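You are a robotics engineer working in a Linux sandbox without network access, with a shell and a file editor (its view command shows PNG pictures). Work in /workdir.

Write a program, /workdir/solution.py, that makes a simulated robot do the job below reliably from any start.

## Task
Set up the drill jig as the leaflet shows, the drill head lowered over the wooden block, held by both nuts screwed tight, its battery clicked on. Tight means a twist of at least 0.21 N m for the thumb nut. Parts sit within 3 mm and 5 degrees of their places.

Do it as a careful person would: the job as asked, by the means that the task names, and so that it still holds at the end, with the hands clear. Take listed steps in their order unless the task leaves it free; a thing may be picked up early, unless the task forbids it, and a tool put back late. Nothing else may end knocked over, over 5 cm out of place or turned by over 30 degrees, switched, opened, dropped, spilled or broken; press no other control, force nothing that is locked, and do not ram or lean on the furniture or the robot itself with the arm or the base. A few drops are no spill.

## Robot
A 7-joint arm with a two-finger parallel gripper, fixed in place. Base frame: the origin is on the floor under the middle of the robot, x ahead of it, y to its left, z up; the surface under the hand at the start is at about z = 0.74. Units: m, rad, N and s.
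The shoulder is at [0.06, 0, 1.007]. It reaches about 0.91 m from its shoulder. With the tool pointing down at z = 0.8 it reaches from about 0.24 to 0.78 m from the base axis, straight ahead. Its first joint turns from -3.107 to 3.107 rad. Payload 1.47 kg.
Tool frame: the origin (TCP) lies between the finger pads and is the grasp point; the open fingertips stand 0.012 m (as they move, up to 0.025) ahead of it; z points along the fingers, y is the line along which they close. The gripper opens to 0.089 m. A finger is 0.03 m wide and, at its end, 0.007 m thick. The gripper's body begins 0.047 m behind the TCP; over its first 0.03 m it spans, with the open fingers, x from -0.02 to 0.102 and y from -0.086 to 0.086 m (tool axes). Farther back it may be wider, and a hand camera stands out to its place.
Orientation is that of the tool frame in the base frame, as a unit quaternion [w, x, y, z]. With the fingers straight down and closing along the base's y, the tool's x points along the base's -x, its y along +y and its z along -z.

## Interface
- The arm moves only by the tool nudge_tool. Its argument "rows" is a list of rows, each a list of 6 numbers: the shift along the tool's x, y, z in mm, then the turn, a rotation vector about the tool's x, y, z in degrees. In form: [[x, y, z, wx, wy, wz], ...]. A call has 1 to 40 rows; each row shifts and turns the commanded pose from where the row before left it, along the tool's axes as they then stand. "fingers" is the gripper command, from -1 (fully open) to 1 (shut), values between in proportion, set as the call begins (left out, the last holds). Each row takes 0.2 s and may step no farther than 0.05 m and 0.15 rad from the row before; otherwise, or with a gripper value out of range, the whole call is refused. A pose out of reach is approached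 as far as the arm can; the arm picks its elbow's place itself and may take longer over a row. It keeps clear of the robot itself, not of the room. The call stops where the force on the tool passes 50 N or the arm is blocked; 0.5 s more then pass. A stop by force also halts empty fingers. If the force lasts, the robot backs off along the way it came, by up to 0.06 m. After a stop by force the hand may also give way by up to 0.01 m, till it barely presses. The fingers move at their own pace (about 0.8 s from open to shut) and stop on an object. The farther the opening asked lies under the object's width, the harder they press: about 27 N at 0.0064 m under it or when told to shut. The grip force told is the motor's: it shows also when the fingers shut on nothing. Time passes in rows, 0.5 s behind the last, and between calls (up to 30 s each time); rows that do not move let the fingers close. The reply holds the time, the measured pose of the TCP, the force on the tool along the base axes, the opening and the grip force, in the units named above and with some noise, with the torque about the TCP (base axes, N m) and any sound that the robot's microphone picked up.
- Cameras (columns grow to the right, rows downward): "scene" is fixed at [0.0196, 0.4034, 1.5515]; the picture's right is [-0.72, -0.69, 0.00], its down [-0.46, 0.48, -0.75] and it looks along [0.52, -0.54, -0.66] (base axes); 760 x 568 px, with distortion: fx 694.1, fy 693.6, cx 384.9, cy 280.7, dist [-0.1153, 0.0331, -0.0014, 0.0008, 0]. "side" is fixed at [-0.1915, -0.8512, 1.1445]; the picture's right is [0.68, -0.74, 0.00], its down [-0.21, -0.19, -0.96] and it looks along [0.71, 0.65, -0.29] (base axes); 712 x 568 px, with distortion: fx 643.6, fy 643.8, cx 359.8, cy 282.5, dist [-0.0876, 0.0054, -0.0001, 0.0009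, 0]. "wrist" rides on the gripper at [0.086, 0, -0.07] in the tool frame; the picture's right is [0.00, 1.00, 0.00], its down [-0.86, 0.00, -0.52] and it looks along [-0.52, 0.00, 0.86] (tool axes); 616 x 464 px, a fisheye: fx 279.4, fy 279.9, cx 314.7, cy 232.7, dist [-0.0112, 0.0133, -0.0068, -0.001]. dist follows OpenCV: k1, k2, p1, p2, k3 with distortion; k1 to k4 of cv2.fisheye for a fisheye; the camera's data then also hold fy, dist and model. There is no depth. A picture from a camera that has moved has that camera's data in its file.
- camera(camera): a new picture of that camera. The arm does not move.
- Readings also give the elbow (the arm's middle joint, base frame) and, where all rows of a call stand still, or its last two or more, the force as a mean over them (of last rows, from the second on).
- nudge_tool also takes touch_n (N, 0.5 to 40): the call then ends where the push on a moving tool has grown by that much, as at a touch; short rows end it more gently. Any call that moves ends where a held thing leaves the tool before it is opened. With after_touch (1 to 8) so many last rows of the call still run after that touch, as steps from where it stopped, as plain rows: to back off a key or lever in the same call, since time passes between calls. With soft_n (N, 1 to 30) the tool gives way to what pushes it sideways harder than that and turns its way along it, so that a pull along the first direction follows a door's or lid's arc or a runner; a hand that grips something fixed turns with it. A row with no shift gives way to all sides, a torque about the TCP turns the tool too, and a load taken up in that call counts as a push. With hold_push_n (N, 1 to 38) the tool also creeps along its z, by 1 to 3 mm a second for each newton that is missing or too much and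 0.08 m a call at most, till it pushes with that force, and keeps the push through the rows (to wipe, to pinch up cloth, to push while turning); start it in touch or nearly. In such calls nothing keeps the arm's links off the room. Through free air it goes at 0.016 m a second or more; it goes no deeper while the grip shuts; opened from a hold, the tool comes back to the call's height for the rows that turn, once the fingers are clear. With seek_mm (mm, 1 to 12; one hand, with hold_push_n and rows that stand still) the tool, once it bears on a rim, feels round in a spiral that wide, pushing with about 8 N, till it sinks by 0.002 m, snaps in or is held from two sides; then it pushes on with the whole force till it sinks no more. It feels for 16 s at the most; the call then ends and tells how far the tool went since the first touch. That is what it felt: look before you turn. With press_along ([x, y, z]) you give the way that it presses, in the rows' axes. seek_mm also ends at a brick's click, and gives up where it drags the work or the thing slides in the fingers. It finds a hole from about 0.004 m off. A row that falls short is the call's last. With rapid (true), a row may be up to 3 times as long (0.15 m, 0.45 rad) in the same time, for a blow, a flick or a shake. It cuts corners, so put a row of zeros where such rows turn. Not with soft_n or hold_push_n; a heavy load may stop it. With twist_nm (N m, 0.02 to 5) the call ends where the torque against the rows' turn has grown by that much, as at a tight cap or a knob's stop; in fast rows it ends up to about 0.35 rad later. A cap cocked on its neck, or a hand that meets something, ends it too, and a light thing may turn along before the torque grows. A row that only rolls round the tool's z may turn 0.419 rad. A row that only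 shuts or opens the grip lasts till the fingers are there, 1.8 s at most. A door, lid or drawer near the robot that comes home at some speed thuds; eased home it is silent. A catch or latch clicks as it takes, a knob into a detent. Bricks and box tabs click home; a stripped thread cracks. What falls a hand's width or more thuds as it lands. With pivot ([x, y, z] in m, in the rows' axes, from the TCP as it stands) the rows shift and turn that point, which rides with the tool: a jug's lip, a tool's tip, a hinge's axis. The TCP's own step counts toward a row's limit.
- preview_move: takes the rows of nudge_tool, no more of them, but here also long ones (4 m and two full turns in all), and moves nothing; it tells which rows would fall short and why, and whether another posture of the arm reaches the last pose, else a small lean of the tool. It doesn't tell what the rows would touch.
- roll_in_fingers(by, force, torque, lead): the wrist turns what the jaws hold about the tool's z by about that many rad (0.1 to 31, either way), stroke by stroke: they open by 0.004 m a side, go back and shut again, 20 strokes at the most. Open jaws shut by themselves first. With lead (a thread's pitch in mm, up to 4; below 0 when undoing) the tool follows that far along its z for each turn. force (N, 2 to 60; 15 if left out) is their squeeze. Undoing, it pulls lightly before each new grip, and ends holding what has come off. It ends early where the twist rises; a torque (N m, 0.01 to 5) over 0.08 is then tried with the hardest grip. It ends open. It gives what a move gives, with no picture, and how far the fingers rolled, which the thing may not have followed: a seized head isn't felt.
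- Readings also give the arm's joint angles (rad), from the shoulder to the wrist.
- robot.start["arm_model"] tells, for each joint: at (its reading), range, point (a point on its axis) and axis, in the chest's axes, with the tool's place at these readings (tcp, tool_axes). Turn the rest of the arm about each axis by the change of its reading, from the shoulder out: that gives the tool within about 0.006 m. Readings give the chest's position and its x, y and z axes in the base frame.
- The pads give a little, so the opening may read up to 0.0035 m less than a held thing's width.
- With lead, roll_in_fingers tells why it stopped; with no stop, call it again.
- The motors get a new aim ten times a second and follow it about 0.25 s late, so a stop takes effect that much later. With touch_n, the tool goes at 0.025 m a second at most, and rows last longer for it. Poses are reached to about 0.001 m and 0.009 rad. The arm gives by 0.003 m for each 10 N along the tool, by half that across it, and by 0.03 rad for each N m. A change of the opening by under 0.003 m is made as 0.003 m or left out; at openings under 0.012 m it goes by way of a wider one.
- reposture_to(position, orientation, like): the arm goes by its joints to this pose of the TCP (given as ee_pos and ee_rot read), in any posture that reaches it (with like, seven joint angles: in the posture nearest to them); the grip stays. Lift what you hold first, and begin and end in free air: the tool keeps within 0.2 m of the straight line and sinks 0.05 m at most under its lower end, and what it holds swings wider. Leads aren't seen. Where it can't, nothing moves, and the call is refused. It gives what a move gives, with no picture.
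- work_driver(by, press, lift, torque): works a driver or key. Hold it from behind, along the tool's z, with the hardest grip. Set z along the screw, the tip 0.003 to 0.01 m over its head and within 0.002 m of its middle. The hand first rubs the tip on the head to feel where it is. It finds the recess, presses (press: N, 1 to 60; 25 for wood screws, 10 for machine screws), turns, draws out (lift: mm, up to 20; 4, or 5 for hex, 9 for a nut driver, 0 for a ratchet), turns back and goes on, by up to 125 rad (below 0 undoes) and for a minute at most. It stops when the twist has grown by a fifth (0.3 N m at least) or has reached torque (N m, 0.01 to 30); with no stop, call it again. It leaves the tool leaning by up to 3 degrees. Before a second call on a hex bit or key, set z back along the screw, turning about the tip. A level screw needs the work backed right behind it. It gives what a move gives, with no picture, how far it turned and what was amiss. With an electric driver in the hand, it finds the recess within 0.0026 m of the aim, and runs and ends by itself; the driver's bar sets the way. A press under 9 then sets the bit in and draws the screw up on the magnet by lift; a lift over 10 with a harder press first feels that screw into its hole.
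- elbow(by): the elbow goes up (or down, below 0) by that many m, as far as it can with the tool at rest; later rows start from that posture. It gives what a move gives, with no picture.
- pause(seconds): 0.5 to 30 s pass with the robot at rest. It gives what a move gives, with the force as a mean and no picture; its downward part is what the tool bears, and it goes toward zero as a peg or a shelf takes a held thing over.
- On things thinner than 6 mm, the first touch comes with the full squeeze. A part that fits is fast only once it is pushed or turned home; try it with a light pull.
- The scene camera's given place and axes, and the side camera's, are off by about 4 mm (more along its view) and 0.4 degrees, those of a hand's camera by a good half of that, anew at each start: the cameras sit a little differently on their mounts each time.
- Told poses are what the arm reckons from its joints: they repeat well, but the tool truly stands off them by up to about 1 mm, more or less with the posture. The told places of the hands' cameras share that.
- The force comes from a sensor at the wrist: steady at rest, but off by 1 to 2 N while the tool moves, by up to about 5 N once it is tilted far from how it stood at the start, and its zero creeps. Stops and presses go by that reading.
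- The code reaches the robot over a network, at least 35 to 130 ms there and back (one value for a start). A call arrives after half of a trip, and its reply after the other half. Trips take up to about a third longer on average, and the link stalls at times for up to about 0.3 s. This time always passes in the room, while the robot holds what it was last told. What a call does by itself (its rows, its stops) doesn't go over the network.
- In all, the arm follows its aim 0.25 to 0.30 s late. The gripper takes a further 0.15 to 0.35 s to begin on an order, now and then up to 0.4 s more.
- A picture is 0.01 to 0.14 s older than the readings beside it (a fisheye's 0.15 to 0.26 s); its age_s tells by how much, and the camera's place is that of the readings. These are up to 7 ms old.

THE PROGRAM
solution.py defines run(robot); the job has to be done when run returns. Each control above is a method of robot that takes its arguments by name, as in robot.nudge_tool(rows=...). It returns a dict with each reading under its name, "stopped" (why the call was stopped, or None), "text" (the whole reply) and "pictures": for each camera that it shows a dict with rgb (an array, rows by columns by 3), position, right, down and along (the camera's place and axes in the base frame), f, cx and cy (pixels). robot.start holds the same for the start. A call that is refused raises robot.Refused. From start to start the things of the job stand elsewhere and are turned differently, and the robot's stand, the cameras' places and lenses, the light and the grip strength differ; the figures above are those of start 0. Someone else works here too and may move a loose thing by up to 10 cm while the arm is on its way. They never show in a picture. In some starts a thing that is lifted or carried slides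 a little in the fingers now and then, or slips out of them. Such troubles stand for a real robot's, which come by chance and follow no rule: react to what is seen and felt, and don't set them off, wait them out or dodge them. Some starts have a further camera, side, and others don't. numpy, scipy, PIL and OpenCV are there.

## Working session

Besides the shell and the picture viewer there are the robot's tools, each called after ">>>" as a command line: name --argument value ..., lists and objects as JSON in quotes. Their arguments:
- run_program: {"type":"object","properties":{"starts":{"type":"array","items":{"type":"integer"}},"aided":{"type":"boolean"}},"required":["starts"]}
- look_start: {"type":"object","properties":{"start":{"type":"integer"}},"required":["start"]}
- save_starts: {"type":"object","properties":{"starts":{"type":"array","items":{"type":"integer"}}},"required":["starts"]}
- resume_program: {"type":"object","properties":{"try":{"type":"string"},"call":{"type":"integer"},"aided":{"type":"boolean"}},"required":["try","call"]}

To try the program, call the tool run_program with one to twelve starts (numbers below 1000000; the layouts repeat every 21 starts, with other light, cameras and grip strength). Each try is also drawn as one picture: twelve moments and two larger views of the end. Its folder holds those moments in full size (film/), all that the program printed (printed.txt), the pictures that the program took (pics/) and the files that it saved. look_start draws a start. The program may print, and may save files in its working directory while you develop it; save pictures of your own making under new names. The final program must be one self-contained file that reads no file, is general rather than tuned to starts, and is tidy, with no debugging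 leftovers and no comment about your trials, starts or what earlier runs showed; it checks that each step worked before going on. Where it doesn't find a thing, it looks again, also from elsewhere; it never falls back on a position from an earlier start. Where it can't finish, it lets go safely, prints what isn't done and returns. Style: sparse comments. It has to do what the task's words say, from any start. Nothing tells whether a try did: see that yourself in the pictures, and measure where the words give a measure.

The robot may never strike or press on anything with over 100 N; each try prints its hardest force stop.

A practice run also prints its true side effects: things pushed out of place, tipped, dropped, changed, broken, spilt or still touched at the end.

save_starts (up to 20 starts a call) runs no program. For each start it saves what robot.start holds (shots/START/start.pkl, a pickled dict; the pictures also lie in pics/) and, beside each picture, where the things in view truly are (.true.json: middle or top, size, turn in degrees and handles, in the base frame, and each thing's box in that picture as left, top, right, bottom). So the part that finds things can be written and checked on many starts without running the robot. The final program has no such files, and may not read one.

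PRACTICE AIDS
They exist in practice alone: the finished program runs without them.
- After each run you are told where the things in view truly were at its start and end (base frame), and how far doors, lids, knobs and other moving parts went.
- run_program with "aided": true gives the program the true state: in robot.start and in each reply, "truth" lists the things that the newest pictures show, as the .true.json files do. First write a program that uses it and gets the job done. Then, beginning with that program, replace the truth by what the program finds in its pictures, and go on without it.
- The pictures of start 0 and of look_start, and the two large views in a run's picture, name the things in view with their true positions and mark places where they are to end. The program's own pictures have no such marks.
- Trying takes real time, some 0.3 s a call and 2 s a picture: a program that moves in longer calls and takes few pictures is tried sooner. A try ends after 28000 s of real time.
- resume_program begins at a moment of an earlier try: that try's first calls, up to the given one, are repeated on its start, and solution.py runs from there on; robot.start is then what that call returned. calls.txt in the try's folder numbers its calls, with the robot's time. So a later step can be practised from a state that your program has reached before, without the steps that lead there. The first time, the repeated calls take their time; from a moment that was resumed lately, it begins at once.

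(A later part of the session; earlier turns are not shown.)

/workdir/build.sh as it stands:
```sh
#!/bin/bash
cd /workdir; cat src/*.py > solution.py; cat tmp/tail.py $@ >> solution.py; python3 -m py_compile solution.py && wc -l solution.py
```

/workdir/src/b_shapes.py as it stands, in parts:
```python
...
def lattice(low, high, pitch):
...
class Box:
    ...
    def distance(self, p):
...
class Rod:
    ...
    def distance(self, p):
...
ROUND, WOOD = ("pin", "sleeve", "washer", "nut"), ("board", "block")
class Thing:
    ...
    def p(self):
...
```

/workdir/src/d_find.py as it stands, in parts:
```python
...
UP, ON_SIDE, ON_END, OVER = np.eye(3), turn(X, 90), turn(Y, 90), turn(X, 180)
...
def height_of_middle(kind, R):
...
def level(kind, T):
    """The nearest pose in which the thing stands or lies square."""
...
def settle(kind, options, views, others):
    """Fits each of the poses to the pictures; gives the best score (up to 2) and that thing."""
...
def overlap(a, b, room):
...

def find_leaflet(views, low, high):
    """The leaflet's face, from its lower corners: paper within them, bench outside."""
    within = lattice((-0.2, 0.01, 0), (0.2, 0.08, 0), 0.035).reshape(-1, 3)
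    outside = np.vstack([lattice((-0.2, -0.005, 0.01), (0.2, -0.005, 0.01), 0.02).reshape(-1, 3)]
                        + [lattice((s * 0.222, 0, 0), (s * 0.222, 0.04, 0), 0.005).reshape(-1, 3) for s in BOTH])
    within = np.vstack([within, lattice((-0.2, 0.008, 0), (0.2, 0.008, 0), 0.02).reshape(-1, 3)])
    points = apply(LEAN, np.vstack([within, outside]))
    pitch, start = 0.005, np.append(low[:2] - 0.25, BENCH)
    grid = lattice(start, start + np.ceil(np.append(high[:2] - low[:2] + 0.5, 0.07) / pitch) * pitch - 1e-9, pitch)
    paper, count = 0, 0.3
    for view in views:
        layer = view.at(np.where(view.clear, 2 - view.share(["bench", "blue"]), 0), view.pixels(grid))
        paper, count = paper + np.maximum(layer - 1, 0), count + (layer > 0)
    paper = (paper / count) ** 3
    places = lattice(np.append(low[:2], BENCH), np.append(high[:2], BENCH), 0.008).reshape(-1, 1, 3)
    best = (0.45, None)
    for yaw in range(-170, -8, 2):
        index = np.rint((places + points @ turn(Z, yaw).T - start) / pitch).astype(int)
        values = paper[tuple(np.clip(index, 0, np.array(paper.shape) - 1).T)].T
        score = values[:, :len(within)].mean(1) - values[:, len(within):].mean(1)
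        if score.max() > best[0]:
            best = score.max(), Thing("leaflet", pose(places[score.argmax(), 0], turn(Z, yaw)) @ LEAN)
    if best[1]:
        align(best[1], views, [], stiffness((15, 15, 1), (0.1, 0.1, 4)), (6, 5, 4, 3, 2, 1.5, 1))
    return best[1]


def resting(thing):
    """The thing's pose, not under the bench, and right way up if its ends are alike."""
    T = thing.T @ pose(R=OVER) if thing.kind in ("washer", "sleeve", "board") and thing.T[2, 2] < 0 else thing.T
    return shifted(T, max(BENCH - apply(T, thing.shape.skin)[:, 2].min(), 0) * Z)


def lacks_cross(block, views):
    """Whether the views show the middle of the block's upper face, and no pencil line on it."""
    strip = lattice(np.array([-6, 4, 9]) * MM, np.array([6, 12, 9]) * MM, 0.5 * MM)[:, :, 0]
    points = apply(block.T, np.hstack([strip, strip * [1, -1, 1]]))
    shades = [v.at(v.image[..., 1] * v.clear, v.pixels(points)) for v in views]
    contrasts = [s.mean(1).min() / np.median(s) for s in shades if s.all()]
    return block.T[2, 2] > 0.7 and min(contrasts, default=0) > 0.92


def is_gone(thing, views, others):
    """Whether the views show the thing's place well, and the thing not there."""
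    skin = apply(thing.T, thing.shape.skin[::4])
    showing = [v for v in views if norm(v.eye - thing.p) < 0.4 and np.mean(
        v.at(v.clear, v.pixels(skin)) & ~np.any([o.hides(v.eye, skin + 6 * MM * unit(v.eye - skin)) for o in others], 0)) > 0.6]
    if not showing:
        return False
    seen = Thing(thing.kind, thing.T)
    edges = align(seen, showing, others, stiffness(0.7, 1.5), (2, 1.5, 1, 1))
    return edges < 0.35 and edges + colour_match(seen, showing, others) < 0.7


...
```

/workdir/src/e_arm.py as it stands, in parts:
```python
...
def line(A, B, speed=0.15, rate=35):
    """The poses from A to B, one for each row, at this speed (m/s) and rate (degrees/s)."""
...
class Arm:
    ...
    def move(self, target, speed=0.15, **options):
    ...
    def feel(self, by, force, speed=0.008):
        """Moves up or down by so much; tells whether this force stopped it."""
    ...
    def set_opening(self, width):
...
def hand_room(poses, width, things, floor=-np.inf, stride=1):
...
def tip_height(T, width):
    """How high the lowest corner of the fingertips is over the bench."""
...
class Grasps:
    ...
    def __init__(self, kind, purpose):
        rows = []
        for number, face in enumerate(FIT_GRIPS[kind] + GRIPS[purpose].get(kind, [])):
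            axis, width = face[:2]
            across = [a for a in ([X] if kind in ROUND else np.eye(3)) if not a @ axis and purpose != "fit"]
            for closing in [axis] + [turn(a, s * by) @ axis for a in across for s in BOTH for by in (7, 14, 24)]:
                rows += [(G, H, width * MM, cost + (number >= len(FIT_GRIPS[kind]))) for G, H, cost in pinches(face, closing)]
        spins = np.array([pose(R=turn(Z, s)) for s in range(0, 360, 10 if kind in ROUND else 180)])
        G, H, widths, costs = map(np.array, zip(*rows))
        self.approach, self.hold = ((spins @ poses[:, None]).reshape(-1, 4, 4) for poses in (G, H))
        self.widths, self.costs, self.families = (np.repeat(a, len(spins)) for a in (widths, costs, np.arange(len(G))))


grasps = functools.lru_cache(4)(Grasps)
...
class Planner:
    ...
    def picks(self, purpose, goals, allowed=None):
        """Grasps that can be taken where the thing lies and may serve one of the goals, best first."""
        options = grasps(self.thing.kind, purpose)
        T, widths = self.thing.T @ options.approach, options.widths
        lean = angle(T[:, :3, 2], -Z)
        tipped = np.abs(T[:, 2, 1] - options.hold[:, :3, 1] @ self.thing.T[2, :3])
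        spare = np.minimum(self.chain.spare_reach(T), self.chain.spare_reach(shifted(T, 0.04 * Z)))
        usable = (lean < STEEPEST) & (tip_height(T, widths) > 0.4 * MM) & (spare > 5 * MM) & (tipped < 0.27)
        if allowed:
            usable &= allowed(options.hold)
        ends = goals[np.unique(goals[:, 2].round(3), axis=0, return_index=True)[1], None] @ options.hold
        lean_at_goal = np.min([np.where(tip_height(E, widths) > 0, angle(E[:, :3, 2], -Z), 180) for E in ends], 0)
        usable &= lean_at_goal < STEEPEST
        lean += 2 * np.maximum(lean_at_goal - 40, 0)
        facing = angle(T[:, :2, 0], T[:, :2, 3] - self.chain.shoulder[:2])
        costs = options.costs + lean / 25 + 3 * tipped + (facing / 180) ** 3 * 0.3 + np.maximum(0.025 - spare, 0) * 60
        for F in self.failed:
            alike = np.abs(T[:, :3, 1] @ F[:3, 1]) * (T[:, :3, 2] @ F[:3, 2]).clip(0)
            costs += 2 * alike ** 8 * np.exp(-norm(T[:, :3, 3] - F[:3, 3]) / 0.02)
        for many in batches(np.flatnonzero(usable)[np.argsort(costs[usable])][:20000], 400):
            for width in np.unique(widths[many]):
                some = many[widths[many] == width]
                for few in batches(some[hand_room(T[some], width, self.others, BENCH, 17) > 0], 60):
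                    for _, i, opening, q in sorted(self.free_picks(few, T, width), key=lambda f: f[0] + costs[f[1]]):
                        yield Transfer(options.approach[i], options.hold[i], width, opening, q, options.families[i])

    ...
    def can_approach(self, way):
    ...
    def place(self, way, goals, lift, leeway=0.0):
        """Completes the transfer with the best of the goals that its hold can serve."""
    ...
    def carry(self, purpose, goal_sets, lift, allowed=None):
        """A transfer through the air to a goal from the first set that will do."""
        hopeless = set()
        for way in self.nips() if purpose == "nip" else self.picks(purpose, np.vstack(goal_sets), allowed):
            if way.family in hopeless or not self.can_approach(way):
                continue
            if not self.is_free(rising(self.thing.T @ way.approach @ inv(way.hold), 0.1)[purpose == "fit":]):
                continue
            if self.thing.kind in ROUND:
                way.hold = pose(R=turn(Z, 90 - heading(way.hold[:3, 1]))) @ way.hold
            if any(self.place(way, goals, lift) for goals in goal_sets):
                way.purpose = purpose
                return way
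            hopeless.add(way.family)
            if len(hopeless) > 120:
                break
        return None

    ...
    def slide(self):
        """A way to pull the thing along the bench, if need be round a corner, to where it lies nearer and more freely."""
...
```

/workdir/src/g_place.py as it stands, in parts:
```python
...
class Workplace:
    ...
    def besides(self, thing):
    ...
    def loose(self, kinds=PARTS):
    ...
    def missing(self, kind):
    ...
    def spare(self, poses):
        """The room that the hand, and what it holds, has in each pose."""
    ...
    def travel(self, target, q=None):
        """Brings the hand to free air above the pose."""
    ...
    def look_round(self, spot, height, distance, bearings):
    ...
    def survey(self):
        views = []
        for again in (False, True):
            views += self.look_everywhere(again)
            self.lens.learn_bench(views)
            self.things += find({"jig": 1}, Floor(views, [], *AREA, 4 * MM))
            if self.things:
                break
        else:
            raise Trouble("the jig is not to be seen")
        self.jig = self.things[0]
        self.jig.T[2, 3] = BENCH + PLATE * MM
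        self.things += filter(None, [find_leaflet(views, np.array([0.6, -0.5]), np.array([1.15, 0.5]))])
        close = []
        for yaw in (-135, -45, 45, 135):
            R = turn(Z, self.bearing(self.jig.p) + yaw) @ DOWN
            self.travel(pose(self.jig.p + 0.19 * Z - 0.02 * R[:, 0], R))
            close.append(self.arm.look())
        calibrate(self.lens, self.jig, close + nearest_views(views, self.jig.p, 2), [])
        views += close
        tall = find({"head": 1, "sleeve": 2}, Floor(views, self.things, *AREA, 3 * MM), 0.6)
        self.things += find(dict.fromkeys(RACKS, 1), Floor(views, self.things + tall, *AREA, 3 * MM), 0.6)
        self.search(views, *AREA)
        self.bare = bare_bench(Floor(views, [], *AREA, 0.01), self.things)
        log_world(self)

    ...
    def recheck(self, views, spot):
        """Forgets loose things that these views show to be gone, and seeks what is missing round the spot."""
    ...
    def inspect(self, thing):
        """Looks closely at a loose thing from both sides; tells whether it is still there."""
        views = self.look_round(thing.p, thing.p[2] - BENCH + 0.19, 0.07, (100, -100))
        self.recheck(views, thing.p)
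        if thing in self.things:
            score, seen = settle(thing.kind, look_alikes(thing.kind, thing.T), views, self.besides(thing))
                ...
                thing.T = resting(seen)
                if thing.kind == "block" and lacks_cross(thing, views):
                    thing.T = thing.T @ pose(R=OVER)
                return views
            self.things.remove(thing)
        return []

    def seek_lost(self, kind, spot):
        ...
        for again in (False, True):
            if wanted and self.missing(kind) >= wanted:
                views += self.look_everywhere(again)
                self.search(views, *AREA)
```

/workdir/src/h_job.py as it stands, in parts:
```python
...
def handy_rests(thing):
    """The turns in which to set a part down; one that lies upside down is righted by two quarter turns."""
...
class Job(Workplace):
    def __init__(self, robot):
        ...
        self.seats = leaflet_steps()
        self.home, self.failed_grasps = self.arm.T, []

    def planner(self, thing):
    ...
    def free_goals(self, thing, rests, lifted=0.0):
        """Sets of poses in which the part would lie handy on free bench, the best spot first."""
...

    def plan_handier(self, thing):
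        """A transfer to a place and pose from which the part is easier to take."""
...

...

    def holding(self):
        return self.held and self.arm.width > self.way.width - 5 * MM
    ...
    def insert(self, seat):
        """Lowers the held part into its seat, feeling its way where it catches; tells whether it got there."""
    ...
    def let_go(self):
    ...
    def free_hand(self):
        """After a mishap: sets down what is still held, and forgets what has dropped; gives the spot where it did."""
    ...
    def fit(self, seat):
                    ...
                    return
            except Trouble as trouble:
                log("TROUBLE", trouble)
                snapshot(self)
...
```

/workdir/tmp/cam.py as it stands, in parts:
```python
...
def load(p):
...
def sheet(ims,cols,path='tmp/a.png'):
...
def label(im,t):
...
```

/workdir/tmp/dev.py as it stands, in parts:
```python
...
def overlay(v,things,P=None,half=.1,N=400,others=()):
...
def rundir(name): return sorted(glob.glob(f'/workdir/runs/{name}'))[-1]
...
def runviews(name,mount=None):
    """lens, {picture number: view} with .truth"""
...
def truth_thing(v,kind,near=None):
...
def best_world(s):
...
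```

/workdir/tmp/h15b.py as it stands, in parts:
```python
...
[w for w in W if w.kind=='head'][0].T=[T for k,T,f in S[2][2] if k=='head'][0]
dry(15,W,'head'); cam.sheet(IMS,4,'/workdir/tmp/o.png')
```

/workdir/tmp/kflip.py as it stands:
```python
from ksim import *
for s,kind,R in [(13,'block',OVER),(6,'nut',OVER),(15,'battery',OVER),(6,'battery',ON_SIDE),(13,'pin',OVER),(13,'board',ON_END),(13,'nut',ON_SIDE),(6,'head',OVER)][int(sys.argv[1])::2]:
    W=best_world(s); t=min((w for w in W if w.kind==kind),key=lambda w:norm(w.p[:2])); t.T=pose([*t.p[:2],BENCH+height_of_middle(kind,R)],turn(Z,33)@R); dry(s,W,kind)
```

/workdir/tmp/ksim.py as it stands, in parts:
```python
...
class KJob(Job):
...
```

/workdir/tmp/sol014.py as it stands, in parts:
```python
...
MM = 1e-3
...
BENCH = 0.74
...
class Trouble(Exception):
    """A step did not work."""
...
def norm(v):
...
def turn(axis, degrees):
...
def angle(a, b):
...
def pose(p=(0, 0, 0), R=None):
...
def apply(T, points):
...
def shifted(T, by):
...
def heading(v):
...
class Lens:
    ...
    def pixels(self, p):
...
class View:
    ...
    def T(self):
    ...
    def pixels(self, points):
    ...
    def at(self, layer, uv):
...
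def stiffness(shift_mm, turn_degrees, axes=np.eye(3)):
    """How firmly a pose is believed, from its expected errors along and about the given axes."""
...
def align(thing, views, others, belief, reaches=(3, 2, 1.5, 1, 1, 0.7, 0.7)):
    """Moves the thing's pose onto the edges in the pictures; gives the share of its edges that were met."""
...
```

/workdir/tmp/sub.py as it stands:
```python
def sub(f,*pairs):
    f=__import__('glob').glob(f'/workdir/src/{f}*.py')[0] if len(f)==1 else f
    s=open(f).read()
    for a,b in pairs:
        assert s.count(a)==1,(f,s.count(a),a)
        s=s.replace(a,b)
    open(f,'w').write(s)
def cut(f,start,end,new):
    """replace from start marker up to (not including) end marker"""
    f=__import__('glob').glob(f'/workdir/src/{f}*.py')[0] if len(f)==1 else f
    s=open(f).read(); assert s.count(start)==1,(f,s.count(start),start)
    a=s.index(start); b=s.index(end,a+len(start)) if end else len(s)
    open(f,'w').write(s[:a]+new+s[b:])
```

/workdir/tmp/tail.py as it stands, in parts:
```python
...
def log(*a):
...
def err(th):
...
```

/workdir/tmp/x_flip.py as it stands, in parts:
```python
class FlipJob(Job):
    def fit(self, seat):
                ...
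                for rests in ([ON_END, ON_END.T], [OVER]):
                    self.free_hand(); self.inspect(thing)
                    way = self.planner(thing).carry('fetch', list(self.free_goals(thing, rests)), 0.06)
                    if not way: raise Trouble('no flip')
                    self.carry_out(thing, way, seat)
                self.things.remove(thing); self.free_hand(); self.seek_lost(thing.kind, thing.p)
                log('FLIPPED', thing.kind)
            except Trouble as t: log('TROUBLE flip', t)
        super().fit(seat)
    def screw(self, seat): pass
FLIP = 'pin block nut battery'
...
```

```bash
cd /workdir && pkill -f kflip.py; sleep 2; tail -8 /tmp/bash_jobs.1000/c75ba24cfc9a/stdout | cut -c1-400
```

```text
127/30/216s pick board fit lean 7 pitch 8 err [0.4 0.1 0.2]
154/35/259s pick block fetch lean 22 pitch 23 err [ 0.1 -0.2  0.6]
179/39/302s TROUBLE there is no way to take hold of the block
13 [sp276 l30] bloF:45/135/0 [sp175 l30] bloF:53/38/0 blo:15/15/0
15 [sp10 l30] batF:45/135/14 bat:68/23/0
13 [sp175 l30] pinF:38/142/180 pin:53/38/180 pin:8/8/50
13 [sp38 l30] nutF:30/60/90 nut:0/0/100 nut:30/30/10
6 <there is no way to take hold of the nut> <there is no way to take hold of the nut> <there is no way to take hold of the nut> FAIL (206s) <there is no way to take hold of the nut> <there is no way to take hold of the nut> <there is no way to take hold of the nut> FAIL (211s)
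```

```bash
cd /workdir && export OMP_NUM_THREADS=1 OPENBLAS_NUM_THREADS=1 && cat > tmp/e1.py <<'E'
from sub import *
sub('e',("""            if self.thing.kind in ROUND:
                way.hold = pose(R=turn(Z, 90 - heading(way.hold[:3, 1]))) @ way.hold
""",""),
("""        self.widths, self.costs, self.families =""","""        self.across = self.hold[:, :3, 1]
        if kind in ROUND:
            self.hold = np.repeat(H, len(spins), 0)
        self.widths, self.costs, self.families ="""),
("options.hold[:, :3, 1] @ self.thing.T[2, :3]","options.across @ self.thing.T[2, :3]"))
E
python3 tmp/e1.py; cat > tmp/dn.py <<'E'
from ksim import *
s=6;kind='nut';R=OVER
W=best_world(s); t=min((w for w in W if w.kind==kind),key=lambda w:norm(w.p[:2])); t.T=pose([*t.p[:2],BENCH+height_of_middle(kind,R)],turn(Z,33)@R)
st=pickle.load(open(f'/workdir/shots/{s}/start.pkl','rb')); j=KJob(st); j.things+=W; j.jig=W[0]
g=lattice((.2,-.8,.74),(.95,.55,.74),.01).reshape(-1,3); j.bare=g,np.min([g[:,0]-.19,g[:,1]+.81,.56-g[:,1]],0)
P=j.planner(t); G=list(j.free_goals(t,handy_rests(t)))
seen=set()
for w in P.picks('fetch',np.vstack(G)):
    if w.family in seen: continue
    seen.add(w.family); T=G[0]@w.hold
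    print(w.family,angle(w.hold[:3,2],-Z),P.can_approach(w),P.place(w,G[0],.06),hand_room(T,w.width,[],BENCH).max(),hand_room(T[:1],w.width+.016,[Thing('nut',G[0][0])]))
    if len(seen)>8: break
o=grasps('nut','fetch'); T=t.T@o.approach; lean=angle(T[:,:3,2],-Z); th=tip_height(T,o.widths)
for l in range(0,70,8): print(l,np.max(th[abs(lean-l)<4]))
E
timeout 200 python3 tmp/dn.py
```

```text
0 0.006240000000045098
8 0.005599624829397798
16 0.004868721509229235
24 0.004073052864591364
32 0.0032473215025523583
40 0.00243313889481922
48 0.0016764404743078165
56 0.0010245186104501647
64 0.0005228728652656445
```

```bash
cd /workdir && export OMP_NUM_THREADS=1 OPENBLAS_NUM_THREADS=1 && cat >> tmp/dn.py <<'E'
goals=np.vstack(G); ends = goals[np.unique(goals[:, 2].round(3), axis=0, return_index=True)[1], None] @ o.hold
ok=(th>.0004)&(lean<68)&(lean>22); print(ok.sum(),ends.shape)
for E in ends: 
    k=ok&(angle(E[:,:3,2],-Z)<68); print(k.sum(),np.unique(np.c_[lean[k],tip_height(E,o.widths)[k]*1e3].round(1),axis=0))
E
timeout 200 python3 tmp/dn.py | tail -n +10 | tr -d '\n' | cut -c1-1500
```

```text
1080 (2, 526176, 4, 4)540 [[ 22.5 -11.2] [ 22.5 -10.6] [ 22.5 -10. ] [ 22.5  -5.9] [ 22.5  -5.3] [ 30.  -10.1] [ 30.   -9.3] [ 30.   -8.5] [ 30.   -4.2] [ 37.5  -7.7] [ 37.5  -6.8] [ 45.   -5.9] [ 45.   -4.8] [ 52.5  -2.6] [ 60.   -0.3]]540 [[ 22.5 -11.1] [ 22.5 -10.5] [ 22.5  -9.9] [ 22.5  -5.9] [ 22.5  -5.3] [ 30.  -10. ] [ 30.   -9.2] [ 30.   -8.4] [ 30.   -4.1] [ 37.5  -7.6] [ 37.5  -6.7] [ 45.   -5.8] [ 45.   -4.7] [ 52.5  -2.6] [ 60.   -0.3]]
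```

```bash
cd /workdir && export OMP_NUM_THREADS=1 OPENBLAS_NUM_THREADS=1 && cat > tmp/e1.py <<'E'
from sub import *
sub('e',('''        ends = goals[np.unique(goals[:, 2].round(3), axis=0, return_index=True)[1], None] @ options.hold
        lean_at_goal = np.min([np.where(tip_height(E, widths) > 0, angle(E[:, :3, 2], -Z), 180) for E in ends], 0)
''','''        lean_at_goal = np.full(len(T), 180.0)
        for goal in goals[np.unique(goals[:, 2].round(3), axis=0, return_index=True)[1]]:
            ends = goal @ options.hold[usable]
            leans = np.where(tip_height(ends, widths[usable]) > 0, angle(ends[:, :3, 2], -Z), 180)
            lean_at_goal[usable] = np.minimum(lean_at_goal[usable], leans)
'''))
cut('h',"    def plan_handier(self, thing):","    def holding(self):",'''    def plan_handier(self, planner):
        """A transfer to a place and pose from which the planner's part is easier to take."""
        thing = planner.thing
        goals, raised = (list(self.free_goals(thing, handy_rests(thing), lifted)) for lifted in (0, 8 * MM))
        if thing.kind == "head":
            return planner.carry("fetch", goals, 0.06) or planner.slide()
        return planner.carry("fetch", goals, 0.06) or planner.carry("nip", goals, 0.06) or planner.carry("fetch", raised, 0.06)

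    def plan(self, thing, seat):
        """What to move next and how: the part to its seat or to a handier place, or else a neighbour out of its way."""
        def way_among(others):
            planner = Planner(self.chain, thing, others, self.failed_grasps)
            return planner.carry("fit", seat.goals(self.jig), seat.entry + 0.02, seat.allows) or self.plan_handier(planner)

        way = way_among(self.besides(thing))
        if way:
            return thing, way
        apart = {other: other.distance(apply(thing.T, thing.shape.skin), 0.2).min() for other in self.loose()}
        neighbours = [other for other in sorted(apart, key=apart.get) if other is not thing and apart[other] < 0.15]
        if neighbours and way_among([other for other in self.besides(thing) if other not in neighbours]):
            for other in sorted(neighbours, key=self.cleared.count):
                way = self.inspect(other) and self.plan_handier(self.planner(other))
                if way:
                    self.cleared.append(other)
                    return other, way
        raise Trouble(f"there is no way to take hold of the {thing.kind}")

''')
sub('h',("self.home, self.failed_grasps = self.arm.T, []","self.home, self.failed_grasps, self.cleared = self.arm.T, [], []"))
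E
python3 tmp/e1.py; sed -i "s/^for s,kind,R in .*/for s,kind,R in [(6,'nut',OVER),(6,'battery',ON_SIDE),(13,'board',ON_END),(6,'head',OVER)][int(sys.argv[1])::2]:/" tmp/kflip.py
(RAISE=1 timeout 300 python3 tmp/kflip.py 0 2>&1 | tail -2 & RAISE=1 timeout 300 python3 tmp/kflip.py 1 2>&1 | tail -2; wait) | sed -E 's/JUMP\[[^]]*\]\[[^]]*\]/J/g; s/ \[[-0-9. ]*\]\]/]/g'
```

```text
6 [sp114 l30] nutF:45/135/80 nut:60/30/180 (25s) nut:0/0/130
13 [sp23 l30] boaF:33/60/14 boa:8/8/0
    raise Trouble(f"there is no way to take hold of the {thing.kind}")
dev.Trouble: there is no way to take hold of the battery
```

```bash
cd /workdir && export OMP_NUM_THREADS=1 OPENBLAS_NUM_THREADS=1 && cat > tmp/e1.py <<'E'
from sub import *
cut('h',"        goals, raised = ","    def plan(self, thing, seat):",'''        choices = [(handy_rests(thing), 0)]
        if thing.kind == "head":
            return planner.carry("fetch", list(self.free_goals(thing, *choices[0])), 0.06) or planner.slide()
        if thing.T[2, 2] < 0.5:
            choices += [(handy_rests(thing), 8 * MM), ([level(thing.kind, thing.T)[:3, :3]], 0)]
        ways = (planner.carry(purpose, list(self.free_goals(thing, *choice)), 0.06)
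                for purpose in ("fetch", "nip") for choice in choices)
        return next(filter(None, ways), None)

''')
E
python3 tmp/e1.py
(RAISE=1 timeout 300 python3 tmp/kflip.py 0 2>&1 | tail -2 & RAISE=1 timeout 300 python3 tmp/kflip.py 1 2>&1 | tail -2; wait) | sed -E 's/JUMP\[[^]]*\]\[[^]]*\]/J/g; s/ \[[-0-9. ]*\]\]/]/g'
python3 - <<'E'
import sys; sys.path.insert(0,'/workdir/tmp')
from sub import *
sub('/workdir/tmp/x_flip.py',("list(self.free_goals(thing, rests)), 0.06)","list(self.free_goals(thing, rests)), 0.06) or self.planner(thing).carry('fetch', list(self.free_goals(thing, rests, .008)), 0.06)"))
E
./build.sh tmp/x_flip.py
```

```text
6 [sp114 l30] nutF:45/135/80 nut:60/30/180 nut:0/0/130
13 [sp23 l30] boaF:33/60/14 boa:8/8/0
    raise Trouble(f"there is no way to take hold of the {thing.kind}")
dev.Trouble: there is no way to take hold of the head
1872 solution.py
```

>>> run_program --starts '[13,36,27]' --aided true

```text
start 13: the program ran to its end; ended at 1095 s after 690 calls; force stops 0; side effects: none; picture: runs/019_start13/film.png
truly, at the start (base frame, m): waste board middle [0.664, -0.202, 0.746], turned 8.0 degrees; wooden block middle [0.33, -0.102, 0.749], turned 50.0 degrees; stop pin middle [0.681, -0.35, 0.764], turned 101.0 degrees; depth sleeve middle [0.615, 0.08, 0.797], turned -90.0 degrees; thick washer middle [0.53, -0.481, 0.756], turned -89.0 degrees; stop pin middle [0.717, -0.077, 0.764], turned 11.0 degrees; depth sleeve middle [0.615, 0.02, 0.797], turned -90.0 degrees; thick washer middle [0.523, -0.554, 0.75], turned -64.0 degrees; small drill head middle [0.61, -0.555, 0.827], turned -90.0 degrees; thumb nut middle [0.413, -0.403, 0.748], turned 164.0 degrees; thumb nut middle [0.542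, -0.652, 0.756], turned 149.0 degrees; battery pack middle [0.451, -0.68, 0.757], turned -167.0 degrees
truly, at the end (base frame, m): waste board middle [0.535, -0.301, 0.762], turned -90.0 degrees; wooden block middle [0.535, -0.301, 0.777], turned 90.0 degrees; stop pin middle [0.502, -0.335, 0.768], turned 98.0 degrees; depth sleeve middle [0.535, -0.379, 0.805], turned -153.0 degrees; thick washer middle [0.534, -0.222, 0.875], turned -156.0 degrees; stop pin middle [0.502, -0.265, 0.768], turned -131.0 degrees; depth sleeve middle [0.535, -0.222, 0.805], turned -120.0 degrees; thick washer middle [0.534, -0.378, 0.875], turned -38.0 degrees; small drill head middle [0.534, -0.3, 0.862], turned -90.0 degrees; thumb nut middle [0.535, -0.222, 0.893], turned 31.0 degrees; thumb nut middle [0.535, -0.378, 0.893], turned 127.0 degrees; battery pack middle [0.534, -0.3, 0.946], turned 90.0 degrees
The drill jig is set up.

start 36: the program ran to its end; ended at 1009 s after 601 calls; force stops 0; side effects: none; picture: runs/019_start36/film.png
truly, at the start (base frame, m): waste board middle [0.72, -0.09, 0.746], turned 109.0 degrees; wooden block middle [0.709, 0.317, 0.749], turned -78.0 degrees; stop pin middle [0.73, 0.074, 0.764], turned 153.0 degrees; depth sleeve middle [0.665, 0.23, 0.797], turned -90.0 degrees; thick washer middle [0.569, -0.337, 0.758], turned -68.0 degrees; stop pin middle [0.6, 0.077, 0.764], turned -171.0 degrees; depth sleeve middle [0.665, 0.17, 0.797], turned -90.0 degrees; thick washer middle [0.559, -0.382, 0.756], turned -90.0 degrees; small drill head middle [0.724, -0.519, 0.763], turned -72.0 degrees; thumb nut middle [0.54, -0.449, 0.752], turned 163.0 degrees; thumb nut middle [0.591, -0.502, 0.756],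 turned -114.0 degrees; battery pack middle [0.775, -0.263, 0.757], turned -140.0 degrees
truly, at the end (base frame, m): waste board middle [0.585, -0.15, 0.762], turned 90.0 degrees; wooden block middle [0.585, -0.151, 0.777], turned 90.0 degrees; stop pin middle [0.552, -0.185, 0.768], turned 113.0 degrees; depth sleeve middle [0.585, -0.228, 0.805], turned -139.0 degrees; thick washer middle [0.585, -0.072, 0.875], turned -55.0 degrees; stop pin middle [0.552, -0.115, 0.768], turned -151.0 degrees; depth sleeve middle [0.585, -0.072, 0.805], turned -125.0 degrees; thick washer middle [0.584, -0.228, 0.875], turned -154.0 degrees; small drill head middle [0.584, -0.15, 0.862], turned 90.0 degrees; thumb nut middle [0.585, -0.072, 0.893], turned 160.0 degrees; thumb nut middle [0.585, -0.228, 0.893], turned -114.0 degrees; battery pack middle [0.584, -0.15, 0.946], turned 90.0 degrees
The drill jig is set up.

start 27: the program ran to its end; ended at 1225 s after 756 calls; force stops 0; side effects: none; picture: runs/019_start27/film.png
truly, at the start (base frame, m): waste board middle [0.698, 0.209, 0.746], turned -122.0 degrees; wooden block middle [0.434, 0.258, 0.749], turned 9.0 degrees; stop pin middle [0.625, -0.125, 0.764], turned -143.0 degrees; depth sleeve middle [0.615, 0.28, 0.797], turned -90.0 degrees; thick washer middle [0.52, -0.285, 0.758], turned -90.0 degrees; stop pin middle [0.682, -0.074, 0.764], turned 90.0 degrees; depth sleeve middle [0.615, 0.22, 0.797], turned -90.0 degrees; thick washer middle [0.516, -0.38, 0.75], turned -111.0 degrees; small drill head middle [0.733, -0.324, 0.763], turned 157.0 degrees; thumb nut middle [0.512, -0.429, 0.756], turned -94.0 degrees; thumb nut middle [0.321, -0.311, 0.748], turned 45.0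 degrees; battery pack middle [0.506, -0.582, 0.757], turned -46.0 degrees
truly, at the end (base frame, m): waste board middle [0.535, -0.1, 0.762], turned 90.0 degrees; wooden block middle [0.535, -0.1, 0.777], turned -90.0 degrees; stop pin middle [0.502, -0.066, 0.768], turned 42.0 degrees; depth sleeve middle [0.535, -0.178, 0.805], turned -124.0 degrees; thick washer middle [0.535, -0.022, 0.875], turned -113.0 degrees; stop pin middle [0.502, -0.136, 0.768], turned 68.0 degrees; depth sleeve middle [0.535, -0.022, 0.805], turned -110.0 degrees; thick washer middle [0.535, -0.178, 0.875], turned -113.0 degrees; small drill head middle [0.535, -0.1, 0.862], turned 90.0 degrees; thumb nut middle [0.535, -0.178, 0.893], turned -69.0 degrees; thumb nut middle [0.535, -0.022, 0.893], turned 93.0 degrees; battery pack middle [0.535, -0.1, 0.946], turned -90.0 degrees
The drill jig is set up.
```

```bash
cd /workdir && for s in 13 36 27; do echo == $s; grep -E "TROUBLE|GONE|SEEK|SLID|QUARTER|left the|pick|FLIP|SOUND" runs/019_start$s/log.txt | grep -v "fit lean 0 pitch 0" | sed -E 's/askew ([0-9]+) .* err.*//; s/array//g; s/^([0-9]+)\/[0-9]+\/[0-9]+s/\1/; s/pick //; s/lean /l/; s/ pitch /p/' | cut -c1-100 | tr '\n' '|'; echo; done; ls runs/016_start39 runs/016_start39/film; ls tmp/*leaf* 
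```

```text
== 13
40 pin fetch l38p38 |61 pin fetch l45p135 |82 FLIPPED pin|91 pin fetch l38p142 |112 pin fit l45p45 |140 pin fit l8p8 |167 board fit l7p8 |193 block fetch l30p30 |217 block fetch l53p142 |239 FLIPPED block|248 block fit l15p15 |310   SLID sleeve [-0.4   0.8   0.61  2.31  1.67 -0.02] prior err [ 1.3 -1.6  0.7] err [ 0.9 -0.8  1|328 head fit l37p38 |343   SEEK  [-0.09  0.56 -0.85  0.3  -0.91  0.3 ]|361 washer fit l3p30 |391 washer fit l8p8 |420 nut fetch l60p60 |440 nut fetch l30p120 |467 FLIPPED nut|476 GONE nut [ 321.83 -329.96  749.22] [ 13.8 -79.    1.2]|476 nut fetch l45p135 |476 TROUBLE the nut has moved|482 GONE nut [ 318.01 -273.9   753.68] [ 10.  -22.9   5.7]|491 nut fetch l45p135 |514 nut fit l59p30 |544 nut fit l30p30 |570 battery fetch l52p53 |591 battery fetch l52p142 |614 FLIPPED battery|623 battery fetch l45p135 |644 battery fetch l39p53 |679 SOUND heard snap|
== 36
40 pin fetch l37p38 |61 GONE pin [470.61  89.82 747.19] [ 2.6 -1.2  0.2]|61 pin fetch l45p135 |61 TROUBLE flip the pin has moved|70 pin fit l60p30 |126 board fit l7p8 |160 block fetch l22p23 |183 block fetch l52p142 |204 FLIPPED block|213 block fit l15p15 |299 head slide l23p90 |315 head fit l38p53 |372 washer fit l1p38 |398 nut fetch l30p60 |417 GONE nut [ 389.64 -260.15  754.28] [ 2.6 -2.2  0.3]|417 nut fetch l45p135 |417 TROUBLE flip the nut has moved|428 nut fit l62p30 |457 nut fit l8p8 |483 battery fetch l45p45 |504 battery fetch l52p142 |525 FLIPPED battery|534 battery fetch l45p135 |555 battery fetch l38p53 |590 SOUND heard snap|
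== 27
41 pin fetch l38p38 |64 pin fetch l53p142 |83 FLIPPED pin|92 pin fetch l38p142 |112 GONE pin [450.77 139.9  746.9 ] [-71.2 -21.1  -0.1]|112 pin fetch l53p38 |112 TROUBLE the pin has moved|122 pin fetch l52p38 |197 board fit l7p8 |202 STOP nudge_tool stopped in row 2: the held thing left the tool; the commanded pose is now the me|202 TROUBLE stopped in row 2: the held thing left the tool|223 board fit l8p8 |250 block fetch l22p23 |256 STOP reposture_to the held thing left the tool; the commanded pose is now the measured one|256 TROUBLE flip the held thing left the tool|276 block fit l15p15 |281 STOP nudge_tool stopped in row 1: the held thing left the tool; the commanded pose is now the me|281 TROUBLE stopped in row 1: the held thing left the tool|301 block fit l15p15 |361   SLID sleeve [ 1.19 -0.08 -0.29 -0.16 -2.25  0.01] prior err [-1.1 -1.   0.7] err [ 0.1 -1.1  0|378 head fetch l7p90 |398 head fit l45p45 |465   SLID washer [-0.83  0.65  0.8  -0.41 -0.41 -0.  ] prior err [ 1.7 -1.2  0.4] err [ 0.9 -0.6  1|483 nut fetch l60p60 |504 nut fetch l45p135 |525 FLIPPED nut|534 nut fetch l53p127 |550 GONE nut [ 319.63 -330.17  758.01] [-11.4  16.8  10. ]|600   SEEK  [ 0.85 -0.63 -6.51 -0.08 -0.62 -0.11]|615 battery fetch l53p53 |637 battery fetch l52p142 |676 FLIPPED battery|682 GONE battery [ 176.73 -280.2   756.84] None|691 battery fetch l45p135 |712 battery fetch l46p45 |742   SLID battery [ 0.04 -0.16 -5.59  0.11  0.25  0.02] prior err [-0.5 -0.2  5.5] err [-0.5 -0.3 -|746 SOUND heard snap|
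runs/016_start39:
calls.txt
film
film.png
held.pkl
log.pkl
log.txt
pics
printed.txt
snaps.pkl
solution.py

runs/016_start39/film:
00_0s.png
01_36s.png
02_95s.png
03_119s.png
04_150s.png
05_188s.png
06_250s.png
07_319s.png
08_396s.png
09_555s.png
10_827s.png
11_994s.pngls: cannot access 'tmp/*leaf*': No such file or directory
```

```bash
cd /workdir && export OMP_NUM_THREADS=1 OPENBLAS_NUM_THREADS=1 && cat > tmp/tl.py <<'E'
from dev import *
ims=[]
name='019_start13'
lens,V=runviews(name)
for l in open(rundir(name)+'/log.txt'):
    m=re.match(r'\d+/(\d+)/\S+ inspect block',l)
    if m:
        v=V[int(m[1])]; b=truth_thing(v,'block'); print(l.strip(),angle(b.T[:3,2],Z)); ims.append(overlay(v,[],b.p,.07,300))
cam.sheet(ims,4,'tmp/o.png')
E
python3 tmp/tl.py; ls runs | head -20 | tr '\n' ' '; ls tmp/*.png | tr '\n' ' '
```

```text
190/39/321s inspect block 1.63 [ 0.73 -0.26  0.85 -0.04 -0.02 -0.07] err [ 0.6 -0.4  0.7] 0.00011459665254114654
213/42/359s inspect block 1.47 [0.07 0.22 0.43 0.08 0.05 0.03] err [-0.2 -0.4  0.5] 89.99999999990999
245/48/406s inspect block 1.82 [-0.07 -0.04 -0.5  -0.01 -0.01  0.01] err [-0.1 -0.3  0.4] 179.99988540334746
003_start18 004_start18 005_start18 006_start6 007_start0 008_start0 008_start1 008_start10 008_start12 008_start15 008_start17 008_start20 008_start3 008_start4 008_start5 008_start7 008_start9 009_start8 010_start8 011_start8 tmp/a.png tmp/b.png tmp/c.png tmp/k0.png tmp/k1.png tmp/k10.png tmp/k15.png tmp/k17.png tmp/k18.png tmp/k6.png tmp/k7.png tmp/o.png 
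```

View /workdir/tmp/o.png

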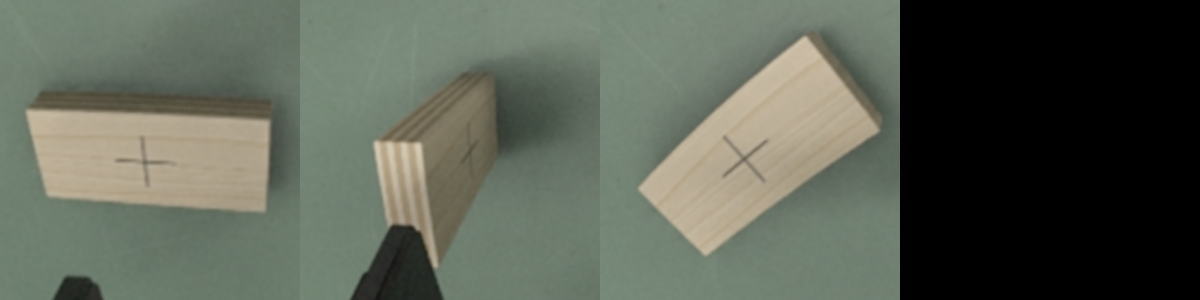

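```bash
cd /workdir && export OMP_NUM_THREADS=1 OPENBLAS_NUM_THREADS=1 && cat > tmp/e1.py <<'E'
from sub import *
cut('d',"def lacks_cross(","def is_gone(","")
sub('g',("""                if thing.kind == "block" and lacks_cross(thing, views):
                    thing.T = thing.T @ pose(R=OVER)
""",""))
sub('d',('in ("washer", "sleeve", "board") and','in ("washer", "sleeve", *WOOD) and'))
E
python3 tmp/e1.py; cat > tmp/tl.py <<'E'
from dev import *
ims=[]
for name in ('019_start13','019_start27'):
    lens,V=runviews(name)
    v=V[len(V)-1]; h=[t for t in v.truth if 'head' in t['name']][0]
    ims.append(cam.label(overlay(v,[],np.array(h['centre'])+[0,0,.05],.06,350),'yaw %d cam side %d'%(h['yaw'],heading(v.eye-h['centre']))))
best=None
for name in ('019_start13','019_start27','019_start36','016_start41','016_start30'):
    lens,V=runviews(name); W=[Thing(k,T) for k,T,f in pickle.load(open(rundir(name)+'/snaps.pkl','rb'))[0][2] if k=='leaflet']
    if not W: continue
    g=apply(W[0].T,np.stack(np.meshgrid(np.linspace(-.21,.21,700),np.linspace(.303,0,505),[0]),-1)[:,:,0])
    for v in V.values():
        uv=v.pixels(g[::50,::50]); sc=v.at(v.clear,uv).mean()**3*cv2.contourArea(cv2.convexHull(np.float32(uv.reshape(-1,2))))
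        if best is None or sc>best[0]: best=sc,cv2.remap(v.image,np.float32(v.pixels(g)),None,cv2.INTER_CUBIC).clip(0,255).astype('uint8')
cv2.imwrite('tmp/o.png',np.vstack([np.hstack(ims),best[1]])[...,::-1])
E
python3 tmp/tl.py
```

```text
(no output)
```

View /workdir/tmp/o.png

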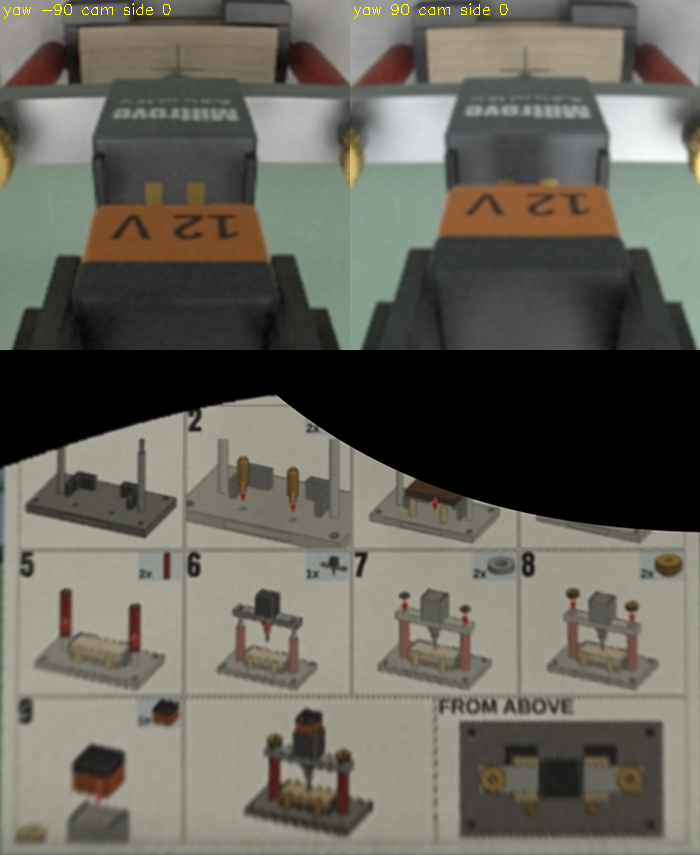

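```bash
cd /workdir && export OMP_NUM_THREADS=1 OPENBLAS_NUM_THREADS=1 && cat > tmp/e1.py <<'E'
from sub import *
sub('d',('''def find_leaflet(''','''def find_on_jig(kind, jig, views, known):
    """A part that lies flat on the plate, the block or the yoke, told by its edges as the colour may be the same."""
    middle, results = height_of_middle(kind, UP), []
    for height in np.array([0, 30, 117]) * MM:
        spots = apply(jig.T, lattice((-0.112, -0.062, height), (0.112, 0.062, height), 4 * MM).reshape(-1, 3))
        for spot in spots[np.abs(np.min([other.distance(spots) for other in known], 0)) < 1.5 * MM]:
            thing = Thing(kind, pose(spot + middle * Z))
            if all(overlap(thing, other, -MM) < 0.1 for other in known):
                results.append((align(thing, views, known, stiffness((4, 4, 0.5), 0.5), (3, 1.5)), thing.T))
    score, thing = settle(kind, [(T, True) for _, T in sorted(results, key=lambda r: -r[0])[:12]], views, known)
    log("search on jig", score, thing and err(thing))
    return [thing] if score > 1.25 else []


def find_leaflet('''))
sub('g',("""        views = []
        for again in (False, True):
            if wanted and""","""        if wanted and self.missing(kind) >= wanted:
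            views = self.look_round(self.jig.p, 0.26, 0.12, (45, 135, -135, -45))
            self.recheck(views, self.jig.p)
            if kind in ROUND and self.missing(kind) >= wanted:
                self.things += find_on_jig(kind, self.jig, views, self.things)
        views = []
        for again in (False, True):
            if wanted and"""))
sub('h',("""        self.free_hand()
        self.travel(self.home)
""","""        try:
            self.free_hand()
        except Trouble:
            if self.held:
                self.arm.feel(BENCH - self.arm.T[2, 3], 4, 0.025)
                self.let_go()
        self.travel(self.home)
"""),("""        except Trouble as trouble:
            print(f"Stopped""","""        except Exception as trouble:
            print(f"Stopped"""))
E
python3 tmp/e1.py; cat > tmp/x_onjig.py <<'E'

class DropJob(Job):
    dropped = set()
    def hover(self, seat):
        super().hover(seat)
        if id(seat) not in self.dropped and seat.kind in DROP:
            self.dropped.add(id(seat)); arm = self.arm
            rng = np.random.default_rng(int(arm.reply['time_s'] * 1000))
            for _ in range(100):
                by = self.jig.T[:3, :3] @ [rng.uniform(-.03, .03), rng.uniform(-.055, .055), 0.01]
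                if norm(by[:2]) > .018 and self.spare(np.array(line(arm.aim, shifted(arm.aim, by), .05))).min() > .002: break
            arm.move(shifted(arm.aim, by))
            log('DROP', seat.kind, by * 1000)
            arm.set_opening(self.way.width + .012); arm.move(shifted(arm.aim, .03 * Z)); arm.set_opening(0)
            raise Trouble('dropped on purpose')
    def screw(self, seat): pass
DROP = 'board block sleeve washer nut battery'
Job = DropJob
E
./build.sh tmp/x_onjig.py
cat > tmp/brief.sh <<'E'
#!/bin/bash
cd /workdir; for d in runs/$1; do echo "== $d"; grep -E "TROUBLE|GONE|SEEK|SLID|QUARTER|pick|FLIP|SOUND|search|DROP|Traceback|Error" $d/log.txt | grep -v -E "fit lean ([0-9]|1[0-5]) pitch ([0-9]|1[0-5]) |on purpose|heard snap" | sed -E 's/askew ([0-9]+) .* err.*//; s/array//g; s/^([0-9]+)\/([0-9]+)\/[0-9]+s/\1\/\2/; s/pick //; s/lean /l/; s/ pitch /p/; s/stopped in row [0-9]+: //; s/it sank.*from t/sank/; s/(SEEK|DROP [a-z]+|SLID [a-z]+) +(sank )?\[[^]]*\]/\1 \2/; s/ +/ /g; s/([0-9]{3})\.[0-9]*/\1/g' | cut -c1-100 | head -${2:-45} | tr '\n' '|'; echo; done
E
chmod +x tmp/brief.sh
```

```text
1884 solution.py
```

>>> run_program --starts '[0,8,19]' --aided true

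```text
start 0: the program ran to its end; ended at 1273 s after 694 calls; force stops 0; side effects: none; picture: runs/020_start0/film.png
truly, at the start (base frame, m): waste board middle [0.716, -0.08, 0.746], turned 18.0 degrees; wooden block middle [0.422, 0.019, 0.749], turned -37.0 degrees; stop pin middle [0.679, 0.104, 0.764], turned 142.0 degrees; depth sleeve middle [0.615, 0.18, 0.797], turned -90.0 degrees; thick washer middle [0.52, -0.385, 0.758], turned -90.0 degrees; stop pin middle [0.636, -0.154, 0.764], turned -101.0 degrees; depth sleeve middle [0.615, 0.12, 0.797], turned -90.0 degrees; thick washer middle [0.51, -0.455, 0.75], turned -86.0 degrees; small drill head middle [0.641, -0.456, 0.771], turned -149.0 degrees; thumb nut middle [0.358, -0.435, 0.748], turned -112.0 degrees; thumb nut middle [0.316, -0.527, 0.748], turned 95.0 degrees; battery pack middle [0.665, -0.297, 0.757], turned -151.0 degrees
truly, at the end (base frame, m): waste board middle [0.535, -0.201, 0.762], turned 91.0 degrees; wooden block middle [0.535, -0.2, 0.777], turned -90.0 degrees; stop pin middle [0.502, -0.235, 0.768], turned 105.0 degrees; depth sleeve middle [0.535, -0.278, 0.805], turned 3.0 degrees; thick washer middle [0.534, -0.123, 0.875], turned -68.0 degrees; stop pin middle [0.502, -0.165, 0.768], turned -44.0 degrees; depth sleeve middle [0.535, -0.122, 0.805], turned -169.0 degrees; thick washer middle [0.459, -0.273, 0.751], turned 78.0 degrees; small drill head middle [0.534, -0.2, 0.862], turned 90.0 degrees; thumb nut middle [0.358, -0.435, 0.748], turned -112.0 degrees; thumb nut middle [0.316, -0.527, 0.748], turned 95.0 degrees; battery pack middle [0.665, -0.297, 0.757], turned -151.0 degrees
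Stopped: there is no way to take hold of the washer.
Not done: washer, nut, nut, battery.

start 8: the program ran to its end; ended at 651 s after 260 calls; force stops 0; side effects: none; picture: runs/020_start8/film.png
truly, at the start (base frame, m): waste board middle [0.69, -0.144, 0.746], turned 150.0 degrees; wooden block middle [0.438, 0.254, 0.749], turned 139.0 degrees; stop pin middle [0.401, -0.035, 0.764], turned 132.0 degrees; depth sleeve middle [0.615, 0.23, 0.797], turned -90.0 degrees; thick washer middle [0.52, -0.335, 0.758], turned -90.0 degrees; stop pin middle [0.515, 0.014, 0.764], turned -80.0 degrees; depth sleeve middle [0.615, 0.17, 0.797], turned -90.0 degrees; thick washer middle [0.524, -0.433, 0.75], turned -91.0 degrees; small drill head middle [0.61, -0.405, 0.827], turned -90.0 degrees; thumb nut middle [0.383, -0.207, 0.748], turned 174.0 degrees; thumb nut middle [0.345, -0.397, 0.748], turned 114.0 degrees; battery pack middle [0.704, -0.417, 0.757], turned 35.0 degrees
truly, at the end (base frame, m): waste board middle [0.534, -0.151, 0.762], turned -90.0 degrees; wooden block middle [0.586, -0.136, 0.781], turned 90.0 degrees; stop pin middle [0.502, -0.115, 0.768], turned 168.0 degrees; depth sleeve middle [0.615, 0.23, 0.797], turned -90.0 degrees; thick washer middle [0.52, -0.335, 0.758], turned -90.0 degrees; stop pin middle [0.502, -0.185, 0.768], turned -113.0 degrees; depth sleeve middle [0.615, 0.17, 0.797], turned -90.0 degrees; thick washer middle [0.524, -0.433, 0.75], turned -91.0 degrees; small drill head middle [0.61, -0.405, 0.827], turned -90.0 degrees; thumb nut middle [0.383, -0.207, 0.748], turned 174.0 degrees; thumb nut middle [0.345, -0.397, 0.748], turned 114.0 degrees; battery pack middle [0.704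, -0.417, 0.757], turned 35.0 degrees
Stopped: there is no way to take hold of the block.
Not done: block, sleeve, sleeve, head, washer, washer, nut, nut, battery.

start 19: the program ran to its end; ended at 1161 s after 593 calls; force stops 0; side effects: none; picture: runs/020_start19/film.png
truly, at the start (base frame, m): waste board middle [0.687, -0.273, 0.746], turned -31.0 degrees; wooden block middle [0.514, 0.243, 0.749], turned -99.0 degrees; stop pin middle [0.66, 0.005, 0.764], turned -78.0 degrees; depth sleeve middle [0.615, 0.18, 0.797], turned -90.0 degrees; thick washer middle [0.52, -0.385, 0.758], turned -90.0 degrees; stop pin middle [0.465, 0.018, 0.764], turned -106.0 degrees; depth sleeve middle [0.615, 0.12, 0.797], turned -90.0 degrees; thick washer middle [0.513, -0.453, 0.75], turned -83.0 degrees; small drill head middle [0.61, -0.455, 0.827], turned -90.0 degrees; thumb nut middle [0.413, -0.506, 0.748], turned 18.0 degrees; thumb nut middle [0.466, -0.561, 0.748], turned -19.0 degrees; battery pack middle [0.434, -0.338, 0.757], turned 28.0 degrees
truly, at the end (base frame, m): waste board middle [0.535, -0.2, 0.762], turned -90.0 degrees; wooden block middle [0.535, -0.2, 0.777], turned 90.0 degrees; stop pin middle [0.502, -0.235, 0.768], turned 128.0 degrees; depth sleeve middle [0.535, -0.278, 0.805], turned -114.0 degrees; thick washer middle [0.563, -0.122, 0.758], turned -108.0 degrees; stop pin middle [0.502, -0.165, 0.768], turned -74.0 degrees; depth sleeve middle [0.535, -0.122, 0.805], turned -29.0 degrees; thick washer middle [0.513, -0.453, 0.75], turned -83.0 degrees; small drill head middle [0.535, -0.2, 0.862], turned -90.0 degrees; thumb nut middle [0.413, -0.506, 0.748], turned 18.0 degrees; thumb nut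 middle [0.466, -0.561, 0.748], turned -19.0 degrees; battery pack middle [0.434, -0.338, 0.757], turned 28.0 degrees
Stopped: there is no way to take hold of the washer.
Not done: washer, washer, nut, nut, battery.
```

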